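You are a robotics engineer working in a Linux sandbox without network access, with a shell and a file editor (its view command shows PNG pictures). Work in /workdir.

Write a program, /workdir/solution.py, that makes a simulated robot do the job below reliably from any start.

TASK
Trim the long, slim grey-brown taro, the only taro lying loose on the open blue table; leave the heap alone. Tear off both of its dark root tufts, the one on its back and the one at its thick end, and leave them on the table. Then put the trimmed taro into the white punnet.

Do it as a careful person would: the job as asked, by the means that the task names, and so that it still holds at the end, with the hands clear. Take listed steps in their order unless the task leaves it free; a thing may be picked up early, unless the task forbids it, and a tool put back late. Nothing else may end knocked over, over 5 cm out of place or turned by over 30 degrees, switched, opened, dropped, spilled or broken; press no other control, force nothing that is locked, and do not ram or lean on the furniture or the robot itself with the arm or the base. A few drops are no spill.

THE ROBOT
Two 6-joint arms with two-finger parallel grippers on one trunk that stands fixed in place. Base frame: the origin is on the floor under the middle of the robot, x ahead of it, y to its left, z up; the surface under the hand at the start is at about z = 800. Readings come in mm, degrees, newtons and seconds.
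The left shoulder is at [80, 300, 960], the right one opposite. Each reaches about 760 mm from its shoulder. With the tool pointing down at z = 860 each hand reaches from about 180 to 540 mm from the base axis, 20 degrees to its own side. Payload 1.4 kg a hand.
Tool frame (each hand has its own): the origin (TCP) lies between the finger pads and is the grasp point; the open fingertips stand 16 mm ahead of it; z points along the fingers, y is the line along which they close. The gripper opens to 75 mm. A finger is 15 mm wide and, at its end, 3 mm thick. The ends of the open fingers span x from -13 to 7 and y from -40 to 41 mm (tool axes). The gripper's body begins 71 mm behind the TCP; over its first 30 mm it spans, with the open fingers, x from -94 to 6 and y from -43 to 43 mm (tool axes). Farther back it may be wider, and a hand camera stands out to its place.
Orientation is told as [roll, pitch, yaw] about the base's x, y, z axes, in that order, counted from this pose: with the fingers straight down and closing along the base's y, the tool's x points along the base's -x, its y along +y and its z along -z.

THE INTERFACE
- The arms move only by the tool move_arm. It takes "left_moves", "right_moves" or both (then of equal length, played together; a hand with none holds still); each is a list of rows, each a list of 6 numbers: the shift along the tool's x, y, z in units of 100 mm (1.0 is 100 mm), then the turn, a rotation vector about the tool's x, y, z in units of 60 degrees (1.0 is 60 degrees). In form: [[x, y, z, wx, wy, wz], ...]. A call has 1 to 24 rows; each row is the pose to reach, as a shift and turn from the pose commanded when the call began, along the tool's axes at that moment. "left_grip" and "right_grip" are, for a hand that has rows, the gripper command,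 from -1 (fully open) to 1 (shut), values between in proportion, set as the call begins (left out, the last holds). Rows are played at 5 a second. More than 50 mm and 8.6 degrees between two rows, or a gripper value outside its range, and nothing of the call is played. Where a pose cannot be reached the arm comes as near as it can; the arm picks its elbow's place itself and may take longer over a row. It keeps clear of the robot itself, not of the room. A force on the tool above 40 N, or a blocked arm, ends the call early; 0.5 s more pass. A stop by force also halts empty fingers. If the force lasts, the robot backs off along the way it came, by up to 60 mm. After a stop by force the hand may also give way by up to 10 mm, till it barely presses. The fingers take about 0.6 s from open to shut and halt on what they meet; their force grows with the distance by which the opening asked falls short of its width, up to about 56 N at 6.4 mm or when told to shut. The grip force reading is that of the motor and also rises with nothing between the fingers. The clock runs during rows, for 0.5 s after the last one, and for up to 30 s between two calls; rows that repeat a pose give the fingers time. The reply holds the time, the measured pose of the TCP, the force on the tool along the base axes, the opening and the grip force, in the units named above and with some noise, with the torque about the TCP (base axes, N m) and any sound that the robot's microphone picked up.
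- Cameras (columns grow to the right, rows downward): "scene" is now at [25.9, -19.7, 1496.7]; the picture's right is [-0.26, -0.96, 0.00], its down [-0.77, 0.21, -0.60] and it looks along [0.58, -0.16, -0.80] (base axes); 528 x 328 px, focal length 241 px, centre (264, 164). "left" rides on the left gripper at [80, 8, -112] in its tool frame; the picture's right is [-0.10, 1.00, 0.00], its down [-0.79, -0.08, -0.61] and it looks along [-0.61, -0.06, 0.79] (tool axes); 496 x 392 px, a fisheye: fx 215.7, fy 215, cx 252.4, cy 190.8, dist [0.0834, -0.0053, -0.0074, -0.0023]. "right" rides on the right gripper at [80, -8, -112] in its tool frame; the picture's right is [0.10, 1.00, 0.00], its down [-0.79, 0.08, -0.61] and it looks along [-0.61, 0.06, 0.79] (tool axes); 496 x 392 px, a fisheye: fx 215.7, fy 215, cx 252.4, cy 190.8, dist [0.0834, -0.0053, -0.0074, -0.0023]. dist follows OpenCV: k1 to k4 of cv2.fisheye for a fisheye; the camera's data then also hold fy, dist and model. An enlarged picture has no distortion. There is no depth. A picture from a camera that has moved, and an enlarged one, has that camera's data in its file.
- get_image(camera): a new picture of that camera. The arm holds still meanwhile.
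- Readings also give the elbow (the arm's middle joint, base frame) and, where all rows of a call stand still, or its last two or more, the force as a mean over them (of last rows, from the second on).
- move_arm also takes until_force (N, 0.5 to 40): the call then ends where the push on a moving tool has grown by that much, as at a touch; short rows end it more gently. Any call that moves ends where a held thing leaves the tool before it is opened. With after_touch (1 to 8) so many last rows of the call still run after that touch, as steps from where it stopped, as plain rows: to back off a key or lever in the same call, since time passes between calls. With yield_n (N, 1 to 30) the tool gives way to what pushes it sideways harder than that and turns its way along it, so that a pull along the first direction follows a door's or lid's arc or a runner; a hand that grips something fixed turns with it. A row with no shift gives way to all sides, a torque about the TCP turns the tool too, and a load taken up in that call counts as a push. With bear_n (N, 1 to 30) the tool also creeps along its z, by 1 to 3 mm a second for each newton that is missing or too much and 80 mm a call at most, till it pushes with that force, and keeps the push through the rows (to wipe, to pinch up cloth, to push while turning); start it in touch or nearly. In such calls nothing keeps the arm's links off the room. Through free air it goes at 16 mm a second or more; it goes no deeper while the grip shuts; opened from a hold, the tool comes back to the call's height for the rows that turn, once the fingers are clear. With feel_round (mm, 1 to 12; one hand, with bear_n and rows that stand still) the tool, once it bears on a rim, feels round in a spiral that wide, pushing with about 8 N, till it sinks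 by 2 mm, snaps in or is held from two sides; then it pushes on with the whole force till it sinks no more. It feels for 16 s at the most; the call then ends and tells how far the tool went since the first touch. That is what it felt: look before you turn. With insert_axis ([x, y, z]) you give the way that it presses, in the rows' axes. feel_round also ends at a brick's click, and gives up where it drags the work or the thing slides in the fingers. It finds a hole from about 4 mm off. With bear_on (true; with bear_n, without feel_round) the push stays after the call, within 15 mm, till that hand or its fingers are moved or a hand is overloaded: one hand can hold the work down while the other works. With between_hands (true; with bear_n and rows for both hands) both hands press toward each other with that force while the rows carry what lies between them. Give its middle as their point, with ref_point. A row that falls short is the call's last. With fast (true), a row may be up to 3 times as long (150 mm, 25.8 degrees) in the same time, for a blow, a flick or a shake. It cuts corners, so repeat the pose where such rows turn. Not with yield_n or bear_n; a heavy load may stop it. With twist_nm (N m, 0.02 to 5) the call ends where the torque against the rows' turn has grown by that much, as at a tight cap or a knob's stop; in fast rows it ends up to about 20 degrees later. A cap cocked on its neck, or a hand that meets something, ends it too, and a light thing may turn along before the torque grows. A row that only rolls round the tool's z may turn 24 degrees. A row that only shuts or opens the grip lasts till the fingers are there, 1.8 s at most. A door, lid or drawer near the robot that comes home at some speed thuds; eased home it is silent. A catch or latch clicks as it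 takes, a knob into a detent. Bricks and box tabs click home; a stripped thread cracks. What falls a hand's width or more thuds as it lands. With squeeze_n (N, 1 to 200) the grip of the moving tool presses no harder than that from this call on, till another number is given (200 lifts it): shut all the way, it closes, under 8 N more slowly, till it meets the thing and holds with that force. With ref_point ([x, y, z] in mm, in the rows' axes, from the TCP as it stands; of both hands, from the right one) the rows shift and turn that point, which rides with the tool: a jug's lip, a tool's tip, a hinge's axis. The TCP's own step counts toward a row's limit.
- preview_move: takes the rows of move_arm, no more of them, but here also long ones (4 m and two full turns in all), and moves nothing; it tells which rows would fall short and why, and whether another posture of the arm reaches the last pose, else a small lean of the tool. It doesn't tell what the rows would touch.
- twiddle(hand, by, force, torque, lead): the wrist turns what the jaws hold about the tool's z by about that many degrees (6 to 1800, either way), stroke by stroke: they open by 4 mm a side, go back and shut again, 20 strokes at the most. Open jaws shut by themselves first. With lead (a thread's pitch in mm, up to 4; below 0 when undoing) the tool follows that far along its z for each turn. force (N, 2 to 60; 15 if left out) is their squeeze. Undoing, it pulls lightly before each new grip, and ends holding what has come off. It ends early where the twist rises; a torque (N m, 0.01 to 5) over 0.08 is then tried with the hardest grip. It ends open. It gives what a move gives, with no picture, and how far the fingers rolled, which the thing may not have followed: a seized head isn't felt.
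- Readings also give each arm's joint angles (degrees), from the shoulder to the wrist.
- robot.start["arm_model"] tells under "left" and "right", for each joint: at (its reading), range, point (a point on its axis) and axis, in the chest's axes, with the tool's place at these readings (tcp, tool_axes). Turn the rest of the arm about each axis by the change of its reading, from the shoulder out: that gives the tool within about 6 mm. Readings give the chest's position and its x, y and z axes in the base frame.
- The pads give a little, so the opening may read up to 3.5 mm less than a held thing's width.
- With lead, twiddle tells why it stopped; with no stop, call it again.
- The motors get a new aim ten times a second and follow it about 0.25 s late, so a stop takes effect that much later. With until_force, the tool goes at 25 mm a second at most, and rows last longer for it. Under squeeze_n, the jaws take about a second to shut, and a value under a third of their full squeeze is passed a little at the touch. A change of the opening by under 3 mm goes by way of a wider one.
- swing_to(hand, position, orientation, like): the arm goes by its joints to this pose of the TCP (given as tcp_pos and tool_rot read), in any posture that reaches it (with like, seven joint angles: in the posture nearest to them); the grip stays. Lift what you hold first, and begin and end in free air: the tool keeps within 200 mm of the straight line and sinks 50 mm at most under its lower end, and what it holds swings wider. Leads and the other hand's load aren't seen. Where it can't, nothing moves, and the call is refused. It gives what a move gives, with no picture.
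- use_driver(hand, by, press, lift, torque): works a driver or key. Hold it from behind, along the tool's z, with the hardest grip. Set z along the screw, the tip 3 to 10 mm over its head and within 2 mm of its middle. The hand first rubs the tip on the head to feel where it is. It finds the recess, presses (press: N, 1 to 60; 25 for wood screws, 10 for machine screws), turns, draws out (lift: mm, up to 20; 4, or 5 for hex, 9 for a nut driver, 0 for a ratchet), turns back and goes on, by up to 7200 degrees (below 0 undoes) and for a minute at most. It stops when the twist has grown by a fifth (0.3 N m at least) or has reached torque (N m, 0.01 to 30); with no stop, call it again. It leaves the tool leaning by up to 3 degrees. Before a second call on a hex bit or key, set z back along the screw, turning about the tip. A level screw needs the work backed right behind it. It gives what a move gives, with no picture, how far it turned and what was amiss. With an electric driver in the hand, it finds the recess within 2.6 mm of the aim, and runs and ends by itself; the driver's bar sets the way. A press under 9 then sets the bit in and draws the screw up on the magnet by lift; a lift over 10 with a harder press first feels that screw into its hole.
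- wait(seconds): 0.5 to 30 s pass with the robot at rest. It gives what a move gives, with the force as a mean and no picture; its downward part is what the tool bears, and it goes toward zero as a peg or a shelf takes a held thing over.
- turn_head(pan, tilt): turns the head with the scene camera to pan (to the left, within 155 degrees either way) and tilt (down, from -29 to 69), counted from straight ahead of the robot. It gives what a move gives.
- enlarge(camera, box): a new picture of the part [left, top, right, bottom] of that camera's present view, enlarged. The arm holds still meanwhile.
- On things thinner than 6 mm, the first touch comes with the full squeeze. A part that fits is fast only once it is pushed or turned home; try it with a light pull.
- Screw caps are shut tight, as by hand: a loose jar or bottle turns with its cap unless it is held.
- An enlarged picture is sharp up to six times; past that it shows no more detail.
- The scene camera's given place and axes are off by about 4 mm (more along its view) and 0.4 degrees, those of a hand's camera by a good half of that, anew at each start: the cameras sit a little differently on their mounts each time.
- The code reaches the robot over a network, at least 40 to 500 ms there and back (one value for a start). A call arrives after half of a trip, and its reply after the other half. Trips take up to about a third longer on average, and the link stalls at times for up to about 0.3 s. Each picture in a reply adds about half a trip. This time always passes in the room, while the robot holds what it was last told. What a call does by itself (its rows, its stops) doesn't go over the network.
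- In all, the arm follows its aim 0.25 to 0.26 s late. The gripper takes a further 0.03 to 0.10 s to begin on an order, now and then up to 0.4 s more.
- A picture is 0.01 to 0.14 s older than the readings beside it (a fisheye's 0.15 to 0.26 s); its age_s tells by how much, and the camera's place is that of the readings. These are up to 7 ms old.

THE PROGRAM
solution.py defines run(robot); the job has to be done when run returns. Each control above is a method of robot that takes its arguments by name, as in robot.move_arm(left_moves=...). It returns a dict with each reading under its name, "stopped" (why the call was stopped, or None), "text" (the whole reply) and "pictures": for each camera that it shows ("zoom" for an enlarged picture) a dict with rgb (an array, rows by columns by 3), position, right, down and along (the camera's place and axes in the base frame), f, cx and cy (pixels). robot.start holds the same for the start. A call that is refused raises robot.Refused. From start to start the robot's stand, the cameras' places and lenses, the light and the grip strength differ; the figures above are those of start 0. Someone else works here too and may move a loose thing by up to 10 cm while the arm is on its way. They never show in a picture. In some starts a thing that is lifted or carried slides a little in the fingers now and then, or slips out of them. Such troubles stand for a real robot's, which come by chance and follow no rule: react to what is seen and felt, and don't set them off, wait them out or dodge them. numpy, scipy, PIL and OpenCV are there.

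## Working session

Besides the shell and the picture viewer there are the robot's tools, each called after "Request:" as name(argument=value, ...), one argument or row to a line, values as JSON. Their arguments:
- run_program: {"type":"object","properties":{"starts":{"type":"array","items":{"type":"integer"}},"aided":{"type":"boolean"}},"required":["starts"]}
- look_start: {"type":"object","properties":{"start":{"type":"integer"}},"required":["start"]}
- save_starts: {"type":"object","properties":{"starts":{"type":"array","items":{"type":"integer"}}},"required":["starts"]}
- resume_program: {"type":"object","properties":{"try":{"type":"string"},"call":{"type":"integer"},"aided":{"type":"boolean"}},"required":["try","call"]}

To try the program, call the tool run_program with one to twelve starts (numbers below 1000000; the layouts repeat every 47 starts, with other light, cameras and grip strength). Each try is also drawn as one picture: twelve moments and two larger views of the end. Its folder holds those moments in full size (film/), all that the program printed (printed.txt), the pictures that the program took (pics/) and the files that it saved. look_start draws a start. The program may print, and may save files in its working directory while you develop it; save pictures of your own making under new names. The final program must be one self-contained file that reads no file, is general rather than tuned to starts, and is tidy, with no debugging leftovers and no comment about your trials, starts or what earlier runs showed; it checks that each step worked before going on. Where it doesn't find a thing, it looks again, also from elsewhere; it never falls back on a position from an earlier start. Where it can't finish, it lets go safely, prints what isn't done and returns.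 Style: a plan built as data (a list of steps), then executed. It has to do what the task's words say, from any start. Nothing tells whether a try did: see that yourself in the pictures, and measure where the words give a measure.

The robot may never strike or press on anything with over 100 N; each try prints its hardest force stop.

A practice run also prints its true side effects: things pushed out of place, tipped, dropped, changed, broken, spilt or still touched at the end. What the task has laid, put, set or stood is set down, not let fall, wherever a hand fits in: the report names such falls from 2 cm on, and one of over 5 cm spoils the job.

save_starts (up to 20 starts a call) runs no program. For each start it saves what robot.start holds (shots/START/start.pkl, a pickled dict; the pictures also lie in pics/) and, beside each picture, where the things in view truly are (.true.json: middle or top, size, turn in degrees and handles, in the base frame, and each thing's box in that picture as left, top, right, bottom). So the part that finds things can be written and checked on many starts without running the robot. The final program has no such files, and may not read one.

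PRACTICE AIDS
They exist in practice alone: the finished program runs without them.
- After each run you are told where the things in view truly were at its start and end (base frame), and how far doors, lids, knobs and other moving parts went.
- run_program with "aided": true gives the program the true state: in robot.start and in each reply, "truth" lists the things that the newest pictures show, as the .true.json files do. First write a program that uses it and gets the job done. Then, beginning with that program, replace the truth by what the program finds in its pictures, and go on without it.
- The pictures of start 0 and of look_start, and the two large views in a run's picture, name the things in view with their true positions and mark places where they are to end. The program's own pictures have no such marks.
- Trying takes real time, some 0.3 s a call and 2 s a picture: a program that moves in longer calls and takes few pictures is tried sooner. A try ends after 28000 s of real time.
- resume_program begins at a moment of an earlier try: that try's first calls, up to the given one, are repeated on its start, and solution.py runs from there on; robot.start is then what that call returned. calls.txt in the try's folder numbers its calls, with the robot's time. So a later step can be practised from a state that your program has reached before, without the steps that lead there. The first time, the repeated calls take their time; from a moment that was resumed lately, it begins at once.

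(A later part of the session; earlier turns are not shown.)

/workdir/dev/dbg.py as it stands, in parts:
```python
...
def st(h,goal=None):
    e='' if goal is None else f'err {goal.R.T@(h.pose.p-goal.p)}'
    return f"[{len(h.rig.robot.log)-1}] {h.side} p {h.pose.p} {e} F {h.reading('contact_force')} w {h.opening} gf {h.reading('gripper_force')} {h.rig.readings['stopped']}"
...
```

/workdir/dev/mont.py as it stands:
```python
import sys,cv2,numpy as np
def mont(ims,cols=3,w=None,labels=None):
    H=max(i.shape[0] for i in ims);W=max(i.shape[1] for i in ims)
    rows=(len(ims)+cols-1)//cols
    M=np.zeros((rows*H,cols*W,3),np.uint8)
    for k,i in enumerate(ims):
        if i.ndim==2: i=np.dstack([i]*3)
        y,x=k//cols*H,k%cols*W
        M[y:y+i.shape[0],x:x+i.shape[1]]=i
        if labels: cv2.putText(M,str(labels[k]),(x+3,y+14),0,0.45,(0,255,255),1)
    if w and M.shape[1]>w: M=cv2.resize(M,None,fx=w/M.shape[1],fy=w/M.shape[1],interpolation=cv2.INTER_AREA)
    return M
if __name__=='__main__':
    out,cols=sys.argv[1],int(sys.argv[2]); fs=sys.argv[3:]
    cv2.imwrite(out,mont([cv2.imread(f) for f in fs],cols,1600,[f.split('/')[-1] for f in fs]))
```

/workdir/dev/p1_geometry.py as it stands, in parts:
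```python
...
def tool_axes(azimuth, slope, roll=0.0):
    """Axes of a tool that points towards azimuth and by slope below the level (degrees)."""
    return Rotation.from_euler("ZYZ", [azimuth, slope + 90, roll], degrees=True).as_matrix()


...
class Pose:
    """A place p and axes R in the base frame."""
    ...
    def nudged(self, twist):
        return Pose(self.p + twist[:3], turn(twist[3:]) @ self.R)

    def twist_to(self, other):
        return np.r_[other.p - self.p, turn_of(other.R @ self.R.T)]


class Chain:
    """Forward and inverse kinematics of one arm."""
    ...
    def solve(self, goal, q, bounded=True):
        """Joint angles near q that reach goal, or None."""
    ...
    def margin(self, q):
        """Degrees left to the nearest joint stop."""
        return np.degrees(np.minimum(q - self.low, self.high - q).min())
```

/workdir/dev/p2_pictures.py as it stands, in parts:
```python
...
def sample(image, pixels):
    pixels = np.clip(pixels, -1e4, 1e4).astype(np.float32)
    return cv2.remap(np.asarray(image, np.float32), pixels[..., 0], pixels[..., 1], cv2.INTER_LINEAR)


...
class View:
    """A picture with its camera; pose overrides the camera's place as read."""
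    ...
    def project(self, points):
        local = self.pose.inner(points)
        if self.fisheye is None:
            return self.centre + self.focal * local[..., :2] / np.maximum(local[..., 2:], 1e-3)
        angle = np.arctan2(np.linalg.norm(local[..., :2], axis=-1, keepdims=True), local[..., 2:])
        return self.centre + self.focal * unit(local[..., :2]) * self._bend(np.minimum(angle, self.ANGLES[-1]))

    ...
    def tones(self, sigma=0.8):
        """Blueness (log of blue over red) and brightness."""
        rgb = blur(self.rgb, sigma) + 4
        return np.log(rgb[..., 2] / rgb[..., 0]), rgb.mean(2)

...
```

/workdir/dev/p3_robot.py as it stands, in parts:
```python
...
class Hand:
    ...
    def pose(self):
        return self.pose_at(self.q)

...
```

```bash
cd /workdir; cat dev/p3_robot.py; cat dev/dbg.py; sed -n '/^def run/,$p' solution.py
```

```text
# ------------------------------------------------------------------ the robot

class Hand:
    """One arm. Poses are true ones: the readings, corrected by what its camera saw of the table."""

    FULL_OPENING = 75.0
    FRICTION_LAG = np.radians([0.25, 0.65, 0.5, 0.4, 0.35, 0.35])
    JOINT_DOUBT = np.radians([0.7, 0.7, 0.7, 2.5, 2.5, 3.0])

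    def __init__(self, rig, side):
        self.rig, self.side = rig, side
        self.chain = Chain(rig.robot.start, side)
        self.q, self.lag = self.chain.home, np.zeros(6)
        self.bias = np.zeros(9)  # six joint offsets and a shift
        self.doubt = np.diag(np.r_[self.JOINT_DOUBT, 8.0, 8.0, 4.0] ** 2)
        self.take_readings()
        self.q_seen = self.q
        self.camera = self.read.inverse() @ View(rig.robot.start["pictures"][side]).pose

    def reading(self, name):
        return self.rig.readings[f"{self.side}_{name}"]

    @property
    def opening(self):
        return self.reading("gripper_width")

    def take_readings(self):
        turned = Rotation.from_euler("xyz", self.reading("tool_rot"), degrees=True).as_matrix()
        self.read = Pose(self.reading("tcp_pos"), turned @ np.diag([-1.0, 1.0, -1.0]))
        angles = np.radians(self.reading("joint angles"))[self.chain.joints]
        self.q = self.chain.solve(self.read, angles, bounded=False)

    def pose_at(self, q):
        return self.chain.forward(q + self.bias[:6])[0].shifted(self.bias[6:])

    @property
    def pose(self):
        return self.pose_at(self.q)

    def joints_for(self, goal, near=None):
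        """The joint readings at which the tool is truly at goal, or None."""
        offsets = self.bias[:6]
        q = self.chain.solve(goal.shifted(-self.bias[6:]), (self.q if near is None else near) + offsets)
        return None if q is None else q - offsets

    def picture(self):
        picture = self.rig.robot.get_image(camera=self.side)["pictures"][self.side]
        return View(picture, self.pose @ self.camera)

    def closeup(self, view, point, radius):
        """An enlarged picture of the ball round point; view is the camera's present one."""
        return View(self.rig.enlarge(self.side, view, point, radius), view.pose)

    def calibrate(self):
        """Find where the camera sits on the hand from the open fingertips."""
        view = self.picture()
        view = self.closeup(view, self.pose.outer([0, 0, 10]), 56)
        tips = self.pose.outer([[5.2, y * (self.opening / 2 + 2.0), 16.0] for y in (-1, 1)])
        found = [find_fingertip(view, tip) for tip in tips]
        if any(apex is None for apex in found):
            return False
        fit = least_squares(lambda x: (view.project(tips - self.pose.R @ x) - found).ravel(), np.zeros(3))
        if np.abs(fit.fun).max() > 2.5 or np.linalg.norm(fit.x) > 12:
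            return False
        self.camera = self.camera.shifted(fit.x)
        return True

    def look(self):
        """Take a picture and correct the pose by it. Returns the view, and whether that worked."""
        view = self.picture()
        camera = self.rig.map.locate(view)
        if camera is None:
            return view, False
        travel = min(1.0, np.abs(self.q - self.q_seen).max() / 0.6) + 0.1
        self.doubt += np.diag(np.r_[0.25 * self.JOINT_DOUBT, 1.5, 1.5, 1.5] ** 2) * travel ** 2
        gains = np.hstack([self.chain.forward(self.q + self.bias[:6])[1], np.eye(6, 3)])
        noise = np.diag([0.1] * 3 + [0.001] * 3) ** 2
        kalman = self.doubt @ gains.T @ np.linalg.inv(gains @ self.doubt @ gains.T + noise)
        for _ in range(3):
            self.bias = self.bias + kalman @ self.pose.twist_to(camera @ self.camera.inverse())
        self.doubt = self.doubt - kalman @ gains @ self.doubt
        self.q_seen = self.q
        return View(view.picture, camera), True

    def _play(self, commands, **options):
        """Play joint commands as rows; returns why the call stopped, or None."""
        start = self.q + self.lag
        origin = self.chain.forward(start)[0].inverse()
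        poses = [origin @ self.chain.forward(q)[0] for q in commands]
        rows = [[*(pose.p / 100).tolist(), *(np.degrees(turn_of(pose.R)) / 60).tolist()] for pose in poses]
        reply = self.rig.call("move_arm", **{f"{self.side}_moves": rows}, **options)
        self.lag = np.zeros(6) if reply["stopped"] else commands[-1] - self.q
        return reply["stopped"]

    def follow(self, path, **options):
        """Go through joint positions, a row each, leading the joints by their friction."""
        commands, lag, before = [], self.lag, self.q
        for q in path:
            limit = np.maximum(self.FRICTION_LAG, np.abs(lag) - 0.25 * np.abs(q - before))
            lag = np.clip(lag + 1.0 * (q - before), -limit, limit)
            commands.append(q + lag)
            before = q
        for first in range(0, len(commands), 24):
            stopped = self._play(commands[first:first + 24], **options)
            if stopped:
                return stopped
        return None

    def line_to(self, goal, step):
        """Joint positions along the straight way to goal, step millimetres apart, or None."""
        start, twist = self.pose, self.pose.twist_to(goal)
        count = int(max(np.linalg.norm(twist[:3]) / step, np.linalg.norm(twist[3:]) / min(0.1, step / 100))) + 2
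        path = [self.q]
        for i in range(count):
            path.append(self.joints_for(start.nudged(twist * (i + 1) / count), path[-1]))
            if path[-1] is None:
                return None
        return path[1:]

    def move(self, goal, step=15.0, within=None, **options):
        """Go straight to goal; with within (mm), creep on until the tool is that near."""
        for _ in range(6):
            path = self.line_to(goal, step)
            if path is None:
                raise Trouble(f"the {self.side} hand cannot reach {np.round(goal.p)}")
            stopped = self.follow(path, **options)
            if stopped:
                raise Trouble(f"the {self.side} hand was stopped: {stopped}")
            if within is None or np.linalg.norm(goal.p - self.pose.p) <= within:
                break

    def grip(self, opening, squeeze=200):
        """Open the fingers to opening (mm); 0 shuts them with the force squeeze (N)."""
        command = float(np.clip(1 - 2 * opening / self.FULL_OPENING, -1, 1))
        self._play([self.q + self.lag] * (5 if opening == 0 else 3), squeeze_n=squeeze,
                   **{f"{self.side}_grip": command})
        return self.opening


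class Rig:
    """The robot: its head, its two hands and the latest readings."""

    def __init__(self, robot):
        self.robot, self.readings = robot, robot.start
        self.map = TableMap()
        self.scene = View(robot.start["pictures"]["scene"])
        self.left, self.right = self.hands = Hand(self, "left"), Hand(self, "right")

    def call(self, name, **arguments):
        self.readings = getattr(self.robot, name)(**arguments)
        for hand in self.hands:
            hand.take_readings()
        return self.readings

    def other(self, hand):
        return self.left if hand is self.right else self.right

    def overview(self):
        self.scene = View(self.robot.get_image(camera="scene")["pictures"]["scene"])
        return self.scene

    def enlarge(self, camera, view, point, radius):
        across = unit(np.cross(point - view.pose.p, view.pose.R[:, 1]))
        along = unit(np.cross(point - view.pose.p, across))
        box = view.box(point + radius * np.array([across, -across, along, -along]))
        return self.robot.enlarge(camera=camera, box=box)["pictures"]["zoom"]

    def closeup(self, point, radius):
        """The head's enlarged picture of the ball round point."""
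        return View(self.enlarge("scene", self.scene, np.asarray(point, float), radius))


import pickle, time
np.set_printoptions(precision=1,suppress=True,linewidth=200)
class Spy:
    def __init__(s,robot):
        s._r=robot; s.start=robot.start; s.Refused=robot.Refused; s.log=[('start',{},robot.start)]; s.notes=[]
    def __getattr__(s,name):
        f=getattr(s._r,name)
        def g(**kw):
            r=f(**kw); s.log.append((name,kw,r)); return r
        return g
    def save(s,extra=None): pickle.dump((s.log,s.notes,extra),open('log.pkl','wb'))
def truth(r,n):
    t=[t for t in r.get('truth',[]) if n in t['name']]
    return t[0] if t else None
def tru(rig):
    r=rig.robot.get_image(camera='scene')
    return {n:(t['centre'],t['yaw'],t['tilt']) for n in ('stray taro','top root','side root') if (t:=truth(r,n))}
def st(h,goal=None):
    e='' if goal is None else f'err {goal.R.T@(h.pose.p-goal.p)}'
    return f"[{len(h.rig.robot.log)-1}] {h.side} p {h.pose.p} {e} F {h.reading('contact_force')} w {h.opening} gf {h.reading('gripper_force')} {h.rig.readings['stopped']}"
def begin(robot):
    spy=Spy(robot); rig=Rig(spy)
    rig.call('turn_head',pan=5,tilt=55); rig.overview()
    for P,r in [((470,170,800),140),((470,-60,800),140),((520,50,800),320)]: rig.map.add(rig.closeup(P,r))
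    for h in rig.hands:
        print('calib',h.calibrate(),h.camera.p); print(h.look()[1],np.degrees(h.bias[:6]),h.bias[6:])
    return spy,rig
def run(robot):
    spy,rig=begin(robot)
    try: go(spy,rig)
    finally: spy.save()
def go(spy,rig):
    L,R=rig.left,rig.right
    off=np.array([6,4,0.])
    c=np.array([507,126,817.])+off
    G=Pose(c+[-1,12,5],tool_axes(-90,40))
    pre=G.shifted([0,35,40])
    L.move(pre.shifted([0,0,20]),25); print(st(L,pre)); L.look(); L.move(pre,10,within=2); L.look(); print(st(L,pre))
    L.move(G,6,within=1.2); print(st(L,G)); v,ok=L.look(); print(ok,st(L,G)); L.move(G,6,within=1.2)
    L.grip(0); print(st(L,G),tru(rig)); L.closeup(v,c,45); rig.closeup(c,80)
    W=Pose([450,70,858],tool_axes(-90,25))
    L.move(L.pose.shifted([0,0,25]),6); L.move(W,12,within=2); v,ok=L.look(); print(ok,st(L,W)); T=tru(rig); print(T)
    top=np.array(T['top root'][0])+off
    A=tool_axes(90,28)
    P=Pose(top-A@[-2,0,12],A)
    R.move(Pose([400,-150,930],tool_axes(50,50)),25); R.look()
    R.move(P.shifted(A@[0,0,-50]+[0,0,10]),20,within=2); v,ok=R.look(); print(ok,st(R,P)); R.closeup(v,top,50); rig.closeup(top,120)
    R.grip(38)
    R.move(P.shifted(A@[0,0,-20]),6,within=1.5); v,ok=R.look(); print(ok,st(R,P)); R.closeup(v,top,40)
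    R.move(P,4,within=1.2); v,ok=R.look(); print(ok,st(R,P),tru(rig)); R.closeup(v,top,40); rig.closeup(top,70)
    R.grip(0); print(st(R,P),tru(rig)); R.closeup(v,top,40); rig.closeup(top,70)
    d=unit(top-L.pose.outer([-3,0,10]))
    for k in range(10):
        try: R.move(R.pose.shifted(d*6),3)
        except Trouble as e: print(e)
        print(st(R,P),'|',st(L,W),tru(rig))
    rig.closeup(top,100)
```

```bash
cd /workdir; cat runs/012_start0/printed.txt; ls runs/012_start0 runs/012_start0/pics; cat shots/0/*.true.json | head -80; ls shots/0 shots/0/pics
```

```text
calib True [  84.6    7.  -114.4]
True [-0.4  0.2 -0.1  2.7 -1.  -0. ] [12.9  7.7  1.3]
calib True [  78.1   -5.8 -108.6]
True [ 0.  -0.  -0.1  0.2 -0.1  1.7] [4.1 2.3 0.7]
[12] left p [511.3 178.8 880.9] err [-13.4  -0.7 -13.5] F [-10.5, -1.1, -0.4] w 75.0 gf 0.2 None
[15] left p [512.5 177.3 860.1] err [1.6 0.5 1. ] F [1.4, 0.8, 2.1] w 75.0 gf 0.1 None
[18] left p [511.5 141.6 821.2] err [ 0.4 -0.5  0.9] F [-3.3, 0.5, 0.4] w 75.0 gf 0.0 None
True [19] left p [511.8 141.4 820.5] err [ 0.8 -0.2  1.4] F [-3.3, 0.5, 0.4] w 75.0 gf 0.0 None
[23] left p [512.8 143.1 822.2] err [ 0.5  0.8 -1. ] F [2.9, 0.6, 0.4] w 35.9 gf 55.2 None {'stray taro': ([506.0, 126.0, 817.0], -88.0, 17), 'top root': ([507.0, 124.0, 845.0], -88.0, 17), 'side root': ([519.0, 91.0, 822.0], -88.0, 17)}
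True [31] left p [447.9  68.7 856.1] err [ 1.1 -2.1  1.9] F [-1.2, -0.7, -0.9] w 35.9 gf 55.6 None
{'stray taro': ([443.0, 53.0, 855.0], -87.0, 31), 'top root': ([444.0, 59.0, 882.0], -87.0, 31), 'side root': ([455.0, 21.0, 869.0], -87.0, 31)}
True [36] right p [451.7   5.8 917.4] err [ -6.4  -1.7 -55.1] F [-8.4, -2.6, 0.1] w 75.0 gf 0.0 None
True [41] right p [450.2  33.4 894.7] err [  0.7  -0.2 -20.1] F [0.7, -1.5, 1.8] w 37.9 gf 0.0 None
True [49] right p [452.6  51.3 885.9] err [ 0.  -2.6 -0.2] F [-3.5, -5.8, 1.8] w 37.9 gf 0.1 None {'stray taro': ([445.0, 60.0, 852.0], -86.0, 31), 'top root': ([446.0, 65.0, 880.0], -86.0, 31), 'side root': ([458.0, 28.0, 865.0], -86.0, 31)}
[53] right p [449.7  52.3 885.1] err [0.3 0.3 1.1] F [-3.6, -4.6, 1.9] w 19.1 gf 56.3 None {'stray taro': ([444.0, 61.0, 852.0], -83.0, 31), 'top root': ([446.0, 66.0, 879.0], -80.0, 31), 'side root': ([459.0, 29.0, 864.0], -83.0, 31)}
[57] right p [449.6  52.1 886.5] err [-0.9  0.4  0.2] F [0.9, -1.0, 0.7] w 19.1 gf 55.9 None | [57] left p [448.2  75.  853.3] err [ 6.4 -1.8 -2.5] F [-0.4, 2.7, -1.6] w 35.5 gf 53.8 None {'stray taro': ([444.0, 60.0, 852.0], -82.0, 32), 'top root': ([446.0, 66.0, 879.0], -80.0, 32), 'side root': ([458.0, 29.0, 865.0], -82.0, 32)}
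[59] right p [449.3  51.7 888.2] err [-2.2  0.7 -0.8] F [0.6, -0.9, -3.7] w 19.1 gf 56.0 None | [59] left p [447.6  74.2 854.1] err [ 5.3 -2.4 -2.1] F [-1.0, 0.1, -1.1] w 35.5 gf 52.8 None {'stray taro': ([443.0, 60.0, 853.0], -82.0, 32), 'top root': ([446.0, 66.0, 880.0], -80.0, 33), 'side root': ([458.0, 28.0, 866.0], -82.0, 32)}
[61] right p [448.7  50.8 889.3] err [-2.7  1.3 -2.2] F [0.7, -0.2, -3.5] w 18.9 gf 56.3 None | [61] left p [446.9  73.5 855. ] err [ 4.3 -3.1 -1.9] F [-1.0, 1.1, -1.0] w 35.5 gf 53.2 None {'stray taro': ([442.0, 59.0, 854.0], -82.0, 33), 'top root': ([445.0, 65.0, 881.0], -79.0, 33), 'side root': ([457.0, 28.0, 867.0], -82.0, 33)}
[63] right p [448.3  50.4 890.2] err [-3.4  1.7 -3. ] F [1.0, 0.7, -4.4] w 18.9 gf 55.9 None | [63] left p [446.3  72.9 855.6] err [ 3.5 -3.7 -1.6] F [0.1, 0.9, -0.1] w 35.4 gf 53.0 None {'stray taro': ([442.0, 58.0, 855.0], -82.0, 33), 'top root': ([445.0, 64.0, 882.0], -79.0, 34), 'side root': ([457.0, 27.0, 868.0], -82.0, 33)}
[65] right p [448.   51.5 898.6] err [-11.2   2.   -5.9] F [3.8, 1.7, -2.6] w 18.1 gf 55.7 None | [65] left p [445.7  70.3 857.4] err [ 0.7 -4.3  0. ] F [-0.2, 0.7, -1.2] w 35.4 gf 52.9 None {'stray taro': ([441.0, 55.0, 857.0], -83.0, 34), 'top root': ([443.0, 67.0, 893.0], -73.0, 34), 'side root': ([455.0, 23.0, 871.0], -83.0, 34)}
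[67] right p [446.6  52.1 908.7] err [-20.5   3.4 -10.2] F [0.3, -0.3, -2.1] w 18.1 gf 55.7 None | [67] left p [446.3  69.5 857.7] err [ 0.  -3.7  0.6] F [-0.4, 0.4, -1.3] w 35.4 gf 52.9 None {'stray taro': ([441.0, 55.0, 857.0], -83.0, 34), 'top root': ([442.0, 67.0, 900.0], -73.0, 34), 'side root': ([455.0, 23.0, 871.0], -83.0, 34)}
[69] right p [447.   52.  913.6] err [-24.8   3.  -12.6] F [0.3, 0.9, -1.7] w 18.1 gf 56.4 None | [69] left p [446.3  69.4 857.8] err [-0.1 -3.7  0.7] F [-0.3, 1.4, -0.7] w 35.4 gf 52.5 None {'stray taro': ([441.0, 55.0, 857.0], -84.0, 34), 'top root': ([442.0, 68.0, 905.0], -72.0, 33), 'side root': ([455.0, 23.0, 871.0], -84.0, 34)}
[71] right p [446.4  51.2 916.9] err [-27.3   3.6 -14.8] F [0.7, 0.7, -1.7] w 18.0 gf 55.8 None | [71] left p [446.4  69.3 857.8] err [-0.1 -3.6  0.7] F [-0.5, 2.0, -1.7] w 35.4 gf 52.4 None {'stray taro': ([441.0, 54.0, 857.0], -84.0, 34), 'top root': ([440.0, 68.0, 909.0], -72.0, 34), 'side root': ([455.0, 23.0, 871.0], -84.0, 34)}
[73] right p [446.5  50.4 922.9] err [-32.2   3.5 -18.3] F [0.6, 0.3, -3.1] w 18.0 gf 56.3 None | [73] left p [446.4  69.2 857.9] err [-0.3 -3.6  0.8] F [-0.6, 0.8, -1.5] w 35.4 gf 52.5 None {'stray taro': ([441.0, 54.0, 857.0], -84.0, 34), 'top root': ([440.0, 68.0, 914.0], -71.0, 34), 'side root': ([455.0, 23.0, 871.0], -84.0, 34)}
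[75] right p [446.4  50.6 926.2] err [-35.2   3.6 -19.7] F [0.2, 0.5, -2.8] w 18.0 gf 55.5 None | [75] left p [446.4  69.1 858. ] err [-0.4 -3.6  0.8] F [-0.3, 0.0, -1.1] w 35.4 gf 52.4 None {'stray taro': ([441.0, 54.0, 857.0], -84.0, 34), 'top root': ([440.0, 68.0, 918.0], -71.0, 34), 'side root': ([455.0, 23.0, 871.0], -84.0, 34)}
runs/012_start0:
calls.txt
film
film.png
log.pkl
pics
printed.txt
solution.py

runs/012_start0/pics:
000_left.json
000_left.png
000_right.json
000_right.png
000_scene.json
000_scene.png
002_scene.json
002_scene.png
003_zoom.json
003_zoom.png
004_zoom.json
004_zoom.png
005_zoom.json
005_zoom.png
006_left.json
006_left.png
007_zoom.json
007_zoom.png
008_left.json
008_left.png
009_right.json
009_right.png
010_zoom.json
010_zoom.png
011_right.json
011_right.png
014_left.json
014_left.png
016_left.json
016_left.png
021_left.json
021_left.png
027_scene.json
027_scene.png
028_zoom.json
028_zoom.png
029_zoom.json
029_zoom.png
035_left.json
035_left.png
036_scene.json
036_scene.png
038_right.json
038_right.png
041_right.json
041_right.png
042_zoom.json
042_zoom.png
043_zoom.json
043_zoom.png
047_right.json
047_right.png
048_zoom.json
048_zoom.png
056_right.json
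056_right.png
057_scene.json
057_scene.png
058_zoom.json
058_zoom.png
059_zoom.json
059_zoom.png
061_scene.json
061_scene.png
062_zoom.json
062_zoom.png
063_zoom.json
063_zoom.png
065_scene.json
065_scene.png
067_scene.json
067_scene.png
069_scene.json
069_scene.png
071_scene.json
071_scene.png
073_scene.json
073_scene.png
075_scene.json
075_scene.png
077_scene.json
077_scene.png
079_scene.json
079_scene.png
081_scene.json
081_scene.png
083_scene.json
083_scene.png
084_zoom.json
084_zoom.png
shots/0:
pics
start.pkl

shots/0/pics:
000_left.json
000_left.png
000_left.true.json
000_right.json
000_right.png
000_right.true.json
000_scene.json
000_scene.png
000_scene.true.jsoncat: 'shots/0/*.true.json': No such file or directory
```

View /workdir/start0/pics/000_scene.png

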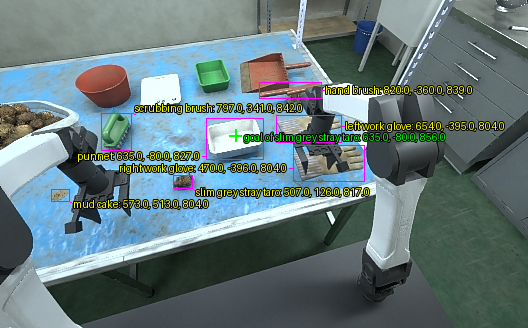

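```bash
cd /workdir; P=runs/012_start0/pics; python3 dev/mont.py /tmp/m.png 3 $P/003_zoom.png $P/028_zoom.png $P/029_zoom.png $P/042_zoom.png $P/048_zoom.png $P/058_zoom.png $P/059_zoom.png $P/063_zoom.png $P/084_zoom.png; cat shots/0/pics/000_scene.true.json | python3 -c "
import json,sys
d=json.load(sys.stdin)
for t in (d if isinstance(d,list) else d.get('things',d)): print(t)" | cut -c1-400 | head -30
```

```text
{'name': 'slim grey stray taro', 'centre': [507.0, 126.0, 817.0], 'size': [63.0, 41.0, 39.0], 'yaw': -90.0, 'tilt': 17, 'foot_top_z': [788.0, 846.0], 'box': [173, 175, 192, 188]}
{'name': 'punnet', 'centre': [635.0, -80.0, 827.0], 'size': [180.0, 130.0, 55.0], 'yaw': -90.0, 'tilt': 0, 'foot_top_z': [800.0, 855.0], 'box': [206, 118, 263, 159]}
{'name': 'right work glove', 'centre': [470.0, -396.0, 804.0], 'size': [252.0, 139.0, 8.0], 'yaw': -94.0, 'tilt': 0, 'foot_top_z': [800.0, 808.0], 'box': [293, 145, 364, 181]}
{'name': 'top root tuft', 'centre': [508.0, 124.0, 845.0], 'size': [31.0, 25.0, 13.0], 'yaw': -90.0, 'tilt': 17, 'foot_top_z': [833.0, 857.0]}
{'name': 'side root tuft', 'centre': [519.0, 91.0, 823.0], 'size': [17.0, 21.0, 33.0], 'yaw': -90.0, 'tilt': 17, 'foot_top_z': [804.0, 842.0]}
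{'name': 'left work glove', 'centre': [654.0, -395.0, 804.0], 'size': [252.0, 139.0, 8.0], 'yaw': -87.0, 'tilt': 0, 'foot_top_z': [800.0, 808.0], 'box': [276, 115, 341, 142]}
{'name': 'mud cake', 'centre': [573.0, 513.0, 804.0], 'size': [52.0, 42.0, 8.0], 'yaw': -80.0, 'tilt': 0, 'foot_top_z': [800.0, 808.0], 'box': [51, 189, 69, 201]}
{'name': 'mud cake', 'centre': [467.0, 644.0, 805.0], 'size': [104.0, 61.0, 10.0], 'yaw': -105.0, 'tilt': 0, 'foot_top_z': [800.0, 810.0]}
{'name': 'scrubbing brush', 'centre': [797.0, 341.0, 842.0], 'size': [163.0, 63.0, 84.0], 'yaw': -15.0, 'tilt': 0, 'foot_top_z': [800.0, 884.0], 'handles': [[788.0, 343.0, 875.0]], 'box': [101, 113, 131, 150]}
{'name': 'hand brush', 'centre': [820.0, -360.0, 839.0], 'size': [284.0, 36.0, 78.0], 'yaw': -86.0, 'tilt': 0, 'foot_top_z': [800.0, 878.0], 'handles': [[814.0, -276.0, 863.0]], 'box': [259, 82, 321, 98]}
```

View /tmp/m.png

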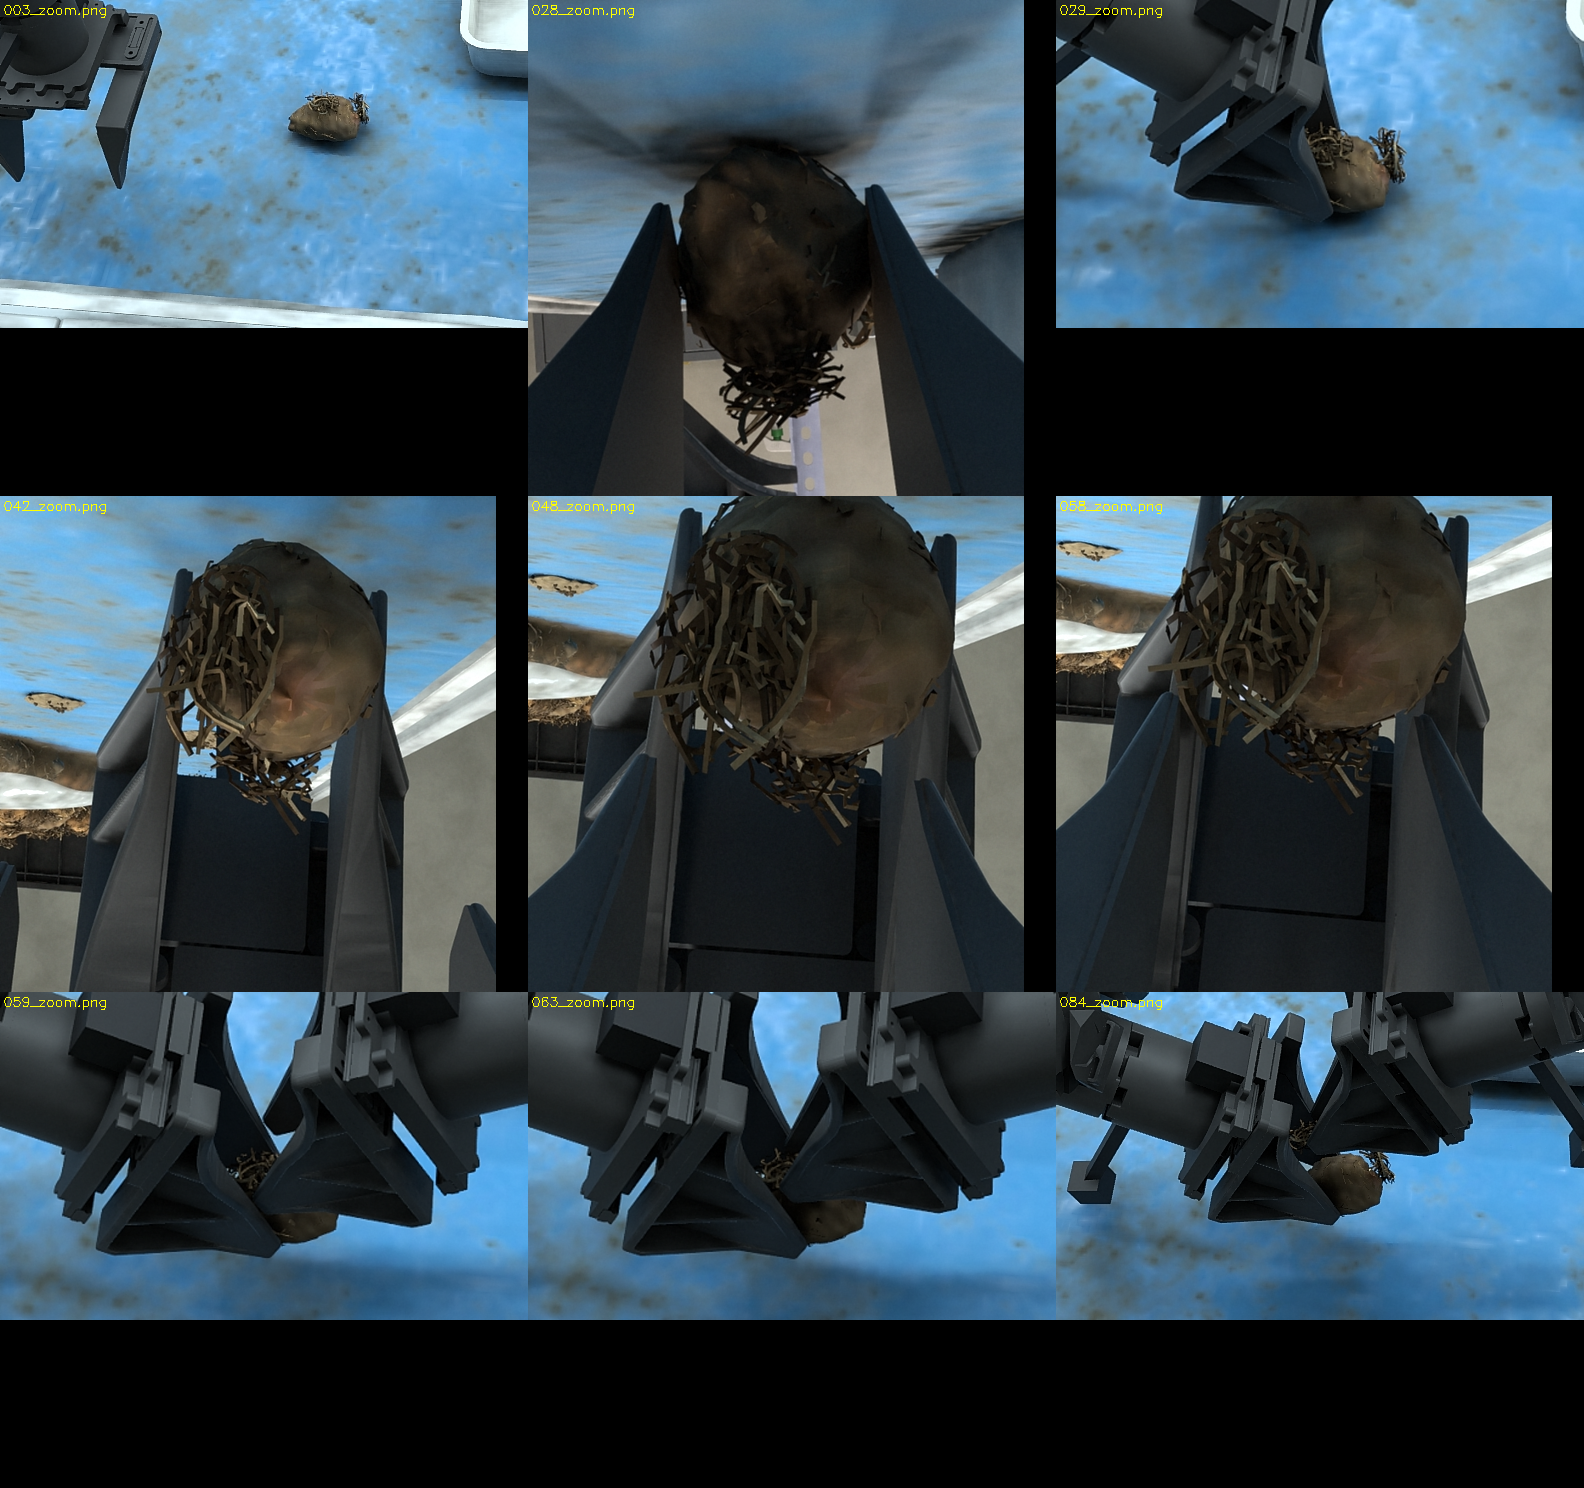

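```bash
cd /workdir/dev; cat > /tmp/reach.py <<'E'
import sys,pickle; sys.path.insert(0,'/workdir/dev')
exec(open('/workdir/dev/p1_geometry.py').read())
np.set_printoptions(precision=1,suppress=True,linewidth=200)
s=pickle.load(open('/workdir/shots/0/start.pkl','rb'))
C={k:Chain(s,k) for k in('left','right')}
print(np.degrees(C['left'].low),np.degrees(C['left'].high),np.degrees(C['left'].home)); print(C['left'].points)
def m(side,p,az,el):
    c=C[side]; goal=Pose(p,tool_axes(az,el)); q=c.home; st=c.tool; tw=st.twist_to(goal)
    for i in range(1,9):
        q2=c.solve(st.nudged(tw*i/8),q,bounded=False); q=q2
    q=c.solve(goal,np.clip(q,c.low,c.high))
    return -1 if q is None else c.margin(q)
for side,azs,el,z in (('left',(-60,-90,-105,-120,-135),40,822),('right',(45,75,90,105,120),38,830),('right',(45,75,90,105,120),30,855)):
  for az in azs:
    print(side,az,el)
    for x in (350,400,450,500,550,600,650):
        print('  ',x,' '.join('%3d'%m(side,(x,y,z),az,el) for y in range(-100,301,50)))
E
python3 /tmp/reach.py
```

```text
[-148.  -88.    2.  -88.    2. -118.] [173. 118. 175.  88. 178. 118.] [ 0.3 26.6 93.2 59.6 89.8 -0.2]
[[  60.1  300.1  919.3]
 [  80.1  300.   960.2]
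 [ 198.5  299.4 1196.2]
 [ 440.9  298.2 1126.3]
 [ 481.   298.  1052.6]
 [ 441.9  298.  1017. ]]
left -60 40
   350  58  48  39  32  27  24  24  28  34
   400  68  58  49  43  38  36  36  39  39
   450  74  69  61  55  50  48  47  43  40
   500  67  68  64  60  56  51  47  43  41
   550  58  64  62  58  54  51  47  44  41
   600  27  50  59  57  54  50  47  44  41
   650  -1  -1  23  41  48  50  47  44  37
left -90 40
   350  55  52  48  45  41  39  28  13   0
   400  53  49  46  43  40  38  28  15   3
   450  50  47  45  42  40  38  28  16   6
   500  48  46  43  41  39  38  28  18   8
   550  -1  41  42  40  39  34  26  15   3
   600  -1  -1  -1  -1  -1  -1  -1  -1  -1
   650  -1  -1  -1  -1  -1  -1  -1  -1  -1
left -105 40
   350  45  43  41  39  33  19   6  -1  -1
   400  43  41  40  38  29  17   6  -1  -1
   450  42  40  39  36  26  16   6  -1  -1
   500  18  35  34  31  24  15   6  -1  -1
   550  -1  -1  -1  -1  -1  -1  -1  -1  -1
   600  -1  -1  -1  -1  -1  -1  -1  -1  -1
   650  -1  -1  -1  -1  -1  -1  -1  -1  -1
left -120 40
   350  39  38  31  21  10  -1  -1  -1  -1
   400  37  34  26  16   7  -1  -1  -1  -1
   450  -1  20  19  13   4  -1  -1  -1  -1
   500  -1  -1  -1  -1  -1  -1  -1  -1  -1
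   550  -1  -1  -1  -1  -1  -1  -1  -1  -1
   600  -1  -1  -1  -1  -1  -1  -1  -1  -1
   650  -1  -1  -1  -1  -1  -1  -1  -1  -1
left -135 40
   350  22  17   9   0  -1  -1  -1  -1  -1
   400  -1   6   4  -1  -1  -1  -1  -1  -1
   450  -1  -1  -1  -1  -1  -1  -1  -1  -1
   500  -1  -1  -1  -1  -1  -1  -1  -1  -1
   550  -1  -1  -1  -1  -1  -1  -1  -1  -1
   600  -1  -1  -1  -1  -1  -1  -1  -1  -1
   650  -1  -1  -1  -1  -1  -1  -1  -1  -1
right 45 38
   350  22  28  36  46  57  69  73  63  44
   400  32  38  45  55  65  76  68  57  17
   450  44  49  56  65  75  70  61  43  -1
   500  56  61  68  76  70  63  50  -1  -1
   550  66  70  73  68  62  51  -1  -1  -1
   600  64  68  64  59  45  -1  -1  -1  -1
   650  61  57  48  27  -1  -1  -1  -1  -1
right 75 38
   350  33  36  42  50  59  70  72  64  48
   400  45  48  54  60  63  67  67  57  19
   450  45  49  53  57  60  63  59  36  -1
   500  44  47  51  54  58  58  37  -1  -1
   550  43  46  49  53  52  28  -1  -1  -1
   600  42  45  48  33  -1  -1  -1  -1  -1
   650  -1  -1  -1  -1  -1  -1  -1  -1  -1
right 90 38
   350  39  43  47  51  54  57  60  61  37
   400  38  41  44  48  51  54  57  47  -1
   450  38  40  43  46  49  51  48  -1  -1
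   500  37  39  41  44  47  42  -1  -1  -1
   550  37  38  40  43  14  -1  -1  -1  -1
   600  -1  -1  -1  -1  -1  -1  -1  -1  -1
   650  -1  -1  -1  -1  -1  -1  -1  -1  -1
right 105 38
   350  31  37  39  41  44  46  48  50  -1
   400  28  36  37  39  42  44  46  -1  -1
   450  25  35  37  38  40  42  -1  -1  -1
   500  23  29  34  35  23  -1  -1  -1  -1
   550  -1  -1  -1  -1  -1  -1  -1  -1  -1
   600  -1  -1  -1  -1  -1  -1  -1  -1  -1
   650  -1  -1  -1  -1  -1  -1  -1  -1  -1
right 120 38
   350   8  20  30  36  37  38  40  -1  -1
   400   5  15  25  33  36  33  -1  -1  -1
   450   2  11  17  18  -1  -1  -1  -1  -1
   500  -1  -1  -1  -1  -1  -1  -1  -1  -1
   550  -1  -1  -1  -1  -1  -1  -1  -1  -1
   600  -1  -1  -1  -1  -1  -1  -1  -1  -1
   650  -1  -1  -1  -1  -1  -1  -1  -1  -1
right 45 30
   350  17  23  31  40  50  62  70  68  57
   400  27  32  39  48  58  66  72  63  46
   450  38  43  50  58  65  70  67  57  15
   500  50  55  61  66  70  68  60  38  -1
   550  62  67  69  72  67  60  43  -1  -1
   600  61  66  69  64  58  40  -1  -1  -1
   650  60  63  59  49  25  -1  -1  -1  -1
right 75 30
   350  29  32  37  44  53  64  70  69  59
   400  39  44  48  55  60  64  67  63  47
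   450  38  42  47  52  56  60  63  53  -1
   500  37  41  45  49  53  57  54  16  -1
   550  36  40  44  47  51  48  -1  -1  -1
   600  35  39  42  46  31  -1  -1  -1  -1
   650  31  26  -1  -1  -1  -1  -1  -1  -1
right 90 30
   350  31  35  40  45  49  53  56  58  54
   400  30  33  37  42  45  49  52  55  30
   450  29  32  36  39  43  46  49  36  -1
   500  29  31  34  37  40  44  31  -1  -1
   550  29  31  33  36  39  -1  -1  -1  -1
   600  18  21  -1  -1  -1  -1  -1  -1  -1
   650  -1  -1  -1  -1  -1  -1  -1  -1  -1
right 105 30
   350  26  28  31  33  37  40  42  45  32
   400  22  28  29  32  34  37  39  37  -1
   450  20  28  29  30  32  35  31  -1  -1
   500  14  25  28  29  31  -1  -1  -1  -1
   550  -1  -1  -1  -1  -1  -1  -1  -1  -1
   600  -1  -1  -1  -1  -1  -1  -1  -1  -1
   650  -1  -1  -1  -1  -1  -1  -1  -1  -1
right 120 30
   350  -1  12  25  28  29  31  32  25  -1
   400  -1   8  19  28  28  29  -1  -1  -1
   450  -1   1   7  11  -1  -1  -1  -1  -1
   500  -1  -1  -1  -1  -1  -1  -1  -1  -1
   550  -1  -1  -1  -1  -1  -1  -1  -1  -1
   600  -1  -1  -1  -1  -1  -1  -1  -1  -1
   650  -1  -1  -1  -1  -1  -1  -1  -1  -1
```

```bash
cd /workdir/dev; cat > /tmp/st.py <<'E'
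import sys,pickle,json
exec(open('/workdir/dev/p1_geometry.py').read());exec(open('/workdir/dev/p2_pictures.py').read())
np.set_printoptions(precision=2,suppress=True,linewidth=200)
for k in range(50):
    s=pickle.load(open(f'/workdir/shots/{k}/start.pkl','rb')); v=View(s['pictures']['scene'])
    T=json.load(open(f'/workdir/shots/{k}/pics/000_scene.true.json'))
    T=T if isinstance(T,list) else T['things']
    b,br=v.tones(0.5)
    def at(p,r):
        g=np.dstack(np.meshgrid(np.linspace(-r,r,15),np.linspace(-r,r,15),[0])).reshape(15,15,3)+p
        px=v.project(g); return np.array([np.median(sample(b,px)),np.median(sample(br,px))])
    t=[t for t in T if 'stray' in t['name']]; 
    if not t: print(k,'none'); continue
    c=np.array(t[0]['centre']); m=[t for t in T if 'mud' in t['name']]
    print(k,'table',at(c+[-60,0,-17],50),'taro',at(c+[0,0,5],9),'punnet',at(c+[128,-206,0],30),'mud',[at(np.array(x['centre']),9) for x in m if 'box' in x], v.pose.p.round(),v.focal[0])
E
python3 /tmp/st.py
```

```text
0 table [  0.6  176.67] taro [-0.28 81.54] punnet [  0.04 255.08] mud [array([ -0.21, 150.3 ], dtype=float32)] [  26.  -20. 1497.] 240.9
1 table [  0.46 162.12] taro [-0.22 92.2 ] punnet [ -0.   258.62] mud [array([ -0.12, 157.18], dtype=float32)] [  31.   14. 1502.] 203.8
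2 table [  0.42 173.44] taro [-0.45 75.67] punnet [ -0.   258.52] mud [array([ -0.44, 138.07], dtype=float32)] [  25.    0. 1493.] 245.5
3 table [  0.45 161.42] taro [-0.45 88.1 ] punnet [  0.02 249.83] mud [array([ -0.38, 145.73], dtype=float32)] [  22.  -16. 1491.] 210.1
4 table [  0.4 151.6] taro [-0.48 74.78] punnet [ -0.01 247.43] mud [array([ -0.46, 121.2 ], dtype=float32), array([-0.03, 52.81], dtype=float32)] [  36.  -23. 1515.] 229.6
5 table [  0.47 145.76] taro [-0.45 75.88] punnet [  0.01 238.2 ] mud [array([ -0.27, 102.07], dtype=float32), array([ 0.02, 53.15], dtype=float32)] [  27.  -12. 1496.] 238.9
6 table [  0.47 164.14] taro [-0.43 74.17] punnet [  0.   258.36] mud [array([ -0.37, 132.77], dtype=float32)] [  40.   -3. 1516.] 199.8
7 table [  0.35 159.46] taro [-0.54 80.22] punnet [ -0.02 256.34] mud [array([ -0.34, 107.26], dtype=float32)] [  20.   13. 1489.] 241.7
8 table [  0.43 173.62] taro [-0.32 88.32] punnet [  0.02 255.95] mud [array([ -0.24, 160.43], dtype=float32)] [  20.  -11. 1488.] 203.6
9 table [  0.39 168.38] taro [-0.51 86.5 ] punnet [  0.   258.38] mud [array([ -0.4 , 147.12], dtype=float32)] [  29.   -4. 1498.] 209.6
10 table [  0.39 197.83] taro [ -0.43 106.8 ] punnet [  0.   258.63] mud [array([ -0.12, 187.11], dtype=float32)] [  21.  -14. 1490.] 234.6
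11 table [  0.45 151.96] taro [-0.46 78.49] punnet [  0.03 239.52] mud [array([ 0.01, 55.53], dtype=float32)] [  17.  -22. 1488.] 207.5
12 table [  0.46 170.31] taro [-0.43 75.17] punnet [  0.03 249.41] mud [array([ -0.08, 156.06], dtype=float32)] [  26.   22. 1498.] 227.0
13 table [  0.45 144.56] taro [-0.45 77.95] punnet [  0.02 239.32] mud [array([-0.02, 86.83], dtype=float32), array([-0.01, 56.35], dtype=float32)] [  19.  -20. 1489.] 236.8
14 table [  0.49 144.82] taro [-0.42 81.24] punnet [  0.04 239.53] mud [array([ -0.37, 126.46], dtype=float32)] [  27.   11. 1496.] 246.1
15 table [  0.33 157.2 ] taro [-0.58 66.59] punnet [ -0.04 254.14] mud [array([ -0.48, 140.46], dtype=float32)] [  24.   26. 1497.] 200.7
16 table [  0.47 168.22] taro [-0.43 82.62] punnet [  0.   258.55] mud [array([ -0.39, 129.79], dtype=float32)] [  38.    4. 1512.] 262.4
17 table [  0.52 161.09] taro [-0.4 84.1] punnet [  0.06 251.96] mud [array([ -0.3 , 133.98], dtype=float32)] [  30.   20. 1502.] 247.7
18 table [ 0.53 85.92] taro [-0.47 35.89] punnet [  0.04 145.41] mud [array([-0.3, 75.2], dtype=float32)] [  26.  -12. 1495.] 262.6
19 table [  0.37 151.29] taro [-0.51 79.88] punnet [ -0.03 256.01] mud [array([ -0.34, 123.1 ], dtype=float32)] [  32.   -4. 1502.] 243.3
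20 table [  0.42 142.34] taro [-0.49 77.96] punnet [ -0.04 253.65] mud [array([ -0.44, 114.24], dtype=float32)] [  39.   -7. 1513.] 237.1
21 table [  0.38 151.71] taro [-0.5  79.41] punnet [ -0.03 250.14] mud [array([ -0.46, 134.97], dtype=float32)] [  11.  -25. 1483.] 203.2
22 table [  0.47 150.06] taro [-0.45 71.  ] punnet [  0.02 249.89] mud [array([-0.01, 37.02], dtype=float32), array([ -0.41, 111.47], dtype=float32)] [  35.  -20. 1511.] 215.4
23 table [  0.38 147.07] taro [-0.57 78.04] punnet [ -0.03 232.18] mud [array([-0.2 , 90.61], dtype=float32), array([ -0.41, 106.51], dtype=float32)] [  32.   -5. 1502.] 235.2
24 table [  0.44 177.15] taro [-0.41 97.78] punnet [  0.   258.44] mud [array([ -0.26, 156.09], dtype=float32)] [  32.   24. 1508.] 205.9
25 table [  0.5  149.94] taro [-0.39 57.1 ] punnet [  0.03 256.13] mud [array([ 0.05, 79.09], dtype=float32), array([0., 0.], dtype=float32)] [  26.  -18. 1496.] 269.5
26 table [  0.34 148.85] taro [-0.61 66.72] punnet [ -0.06 253.06] mud [array([ -0.54, 118.93], dtype=float32)] [  34.  -18. 1508.] 253.7
27 table [  0.39 151.35] taro [-0.53 78.33] punnet [ -0.02 249.4 ] mud [array([ -0.46, 121.  ], dtype=float32)] [  33.    5. 1504.] 242.6
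28 table [  0.39 158.09] taro [-0.52 75.08] punnet [ -0.01 244.6 ] mud [array([ -0.47, 122.13], dtype=float32)] [  33.    8. 1503.] 227.2
29 table [  0.44 173.48] taro [-0.48 87.73] punnet [  0.  258.6] mud [array([ -0.3 , 125.35], dtype=float32), array([0., 0.], dtype=float32)] [  32.  -24. 1507.] 252.9
30 table [  0.47 146.01] taro [-0.46 75.62] punnet [  0.04 245.35] mud [array([ 0.03, 77.81], dtype=float32)] [  25.  -12. 1494.] 252.3
31 table [  0.44 145.5 ] taro [-0.52 64.87] punnet [ -0.02 256.12] mud [array([ -0.37, 126.76], dtype=float32)] [  35.  -24. 1513.] 213.6
32 table [  0.38 153.6 ] taro [-0.57 73.14] punnet [ -0.04 254.52] mud [array([ -0.5 , 127.96], dtype=float32)] [  32.  -16. 1504.] 198.4
33 table [  0.35 184.07] taro [-0.55 96.46] punnet [  0.   258.75] mud [array([ -0.47, 155.58], dtype=float32)] [  19.   19. 1489.] 254.9
34 table [  0.39 170.25] taro [-0.49 96.86] punnet [ -0.   258.84] mud [array([ -0.32, 131.12], dtype=float32), array([-0.06, 64.43], dtype=float32)] [  38.    2. 1511.] 210.3
35 table [  0.46 170.09] taro [-0.36 97.66] punnet [ -0.   258.49] mud [array([ -0.07, 165.16], dtype=float32)] [  26.  -22. 1498.] 202.9
36 table [  0.44 145.74] taro [-0.49 58.19] punnet [ -0.03 251.9 ] mud [array([ -0.38, 120.49], dtype=float32)] [  29.   -4. 1498.] 243.7
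37 table [  0.45 172.07] taro [-0.41 56.46] punnet [  0.   255.79] mud [array([ -0.19, 145.87], dtype=float32)] [  23.    5. 1491.] 218.1
38 table [  0.43 152.5 ] taro [-0.44 66.05] punnet [ -0.02 245.57] mud [array([ -0.43, 121.87], dtype=float32)] [  30.  -19. 1502.] 210.3
39 table [  0.29 160.75] taro [-0.64 76.4 ] punnet [ -0.02 256.69] mud [array([ -0.59, 125.45], dtype=float32)] [  29.    7. 1498.] 234.5
40 table [  0.42 152.39] taro [-0.49 79.93] punnet [ -0.03 252.15] mud [array([ -0.44, 123.39], dtype=float32)] [  35.   25. 1514.] 265.1
41 table [  0.45 165.67] taro [-0.44 69.04] punnet [  0.02 255.47] mud [array([-0.04, 94.54], dtype=float32), array([-0.  , 62.96], dtype=float32)] [  35.   15. 1509.] 209.6
42 table [  0.44 157.13] taro [-0.46 71.51] punnet [ -0.01 255.45] mud [array([ -0.4 , 120.93], dtype=float32), array([-0.07, 58.65], dtype=float32)] [  36.  -16. 1511.] 214.9
43 table [  0.2 150.1] taro [-0.73 71.24] punnet [ -0.14 243.04] mud [] [  29.  -32. 1506.] 240.1
44 table [  0.39 179.71] taro [-0.49 95.24] punnet [ -0.   258.27] mud [array([ -0.44, 140.89], dtype=float32), array([-0.05, 66.65], dtype=float32)] [  39.  -16. 1517.] 235.4
45 table [  0.37 155.5 ] taro [-0.56 83.89] punnet [ -0.01 257.98] mud [array([-0.17, 92.99], dtype=float32), array([-0.06, 60.67], dtype=float32)] [  37.  -21. 1514.] 208.7
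46 table [  0.39 146.05] taro [-0.54 79.  ] punnet [ -0.05 254.2 ] mud [array([-0.08, 38.99], dtype=float32), array([ -0.49, 115.44], dtype=float32)] [  38.  -13. 1513.] 268.7
47 table [  0.43 184.98] taro [ -0.44 104.35] punnet [ -0.   258.81] mud [array([ -0.34, 180.84], dtype=float32)] [  16.   22. 1487.] 254.2
48 table [  0.43 154.75] taro [-0.44 85.12] punnet [ -0.   258.31] mud [array([ -0.09, 101.84], dtype=float32)] [  37.    7. 1510.] 236.1
49 table [  0.36 155.14] taro [-0.53 80.92] punnet [ -0.04 254.59] mud [array([ -0.47, 135.02], dtype=float32)] [  32.   -3. 1502.] 199.3
```

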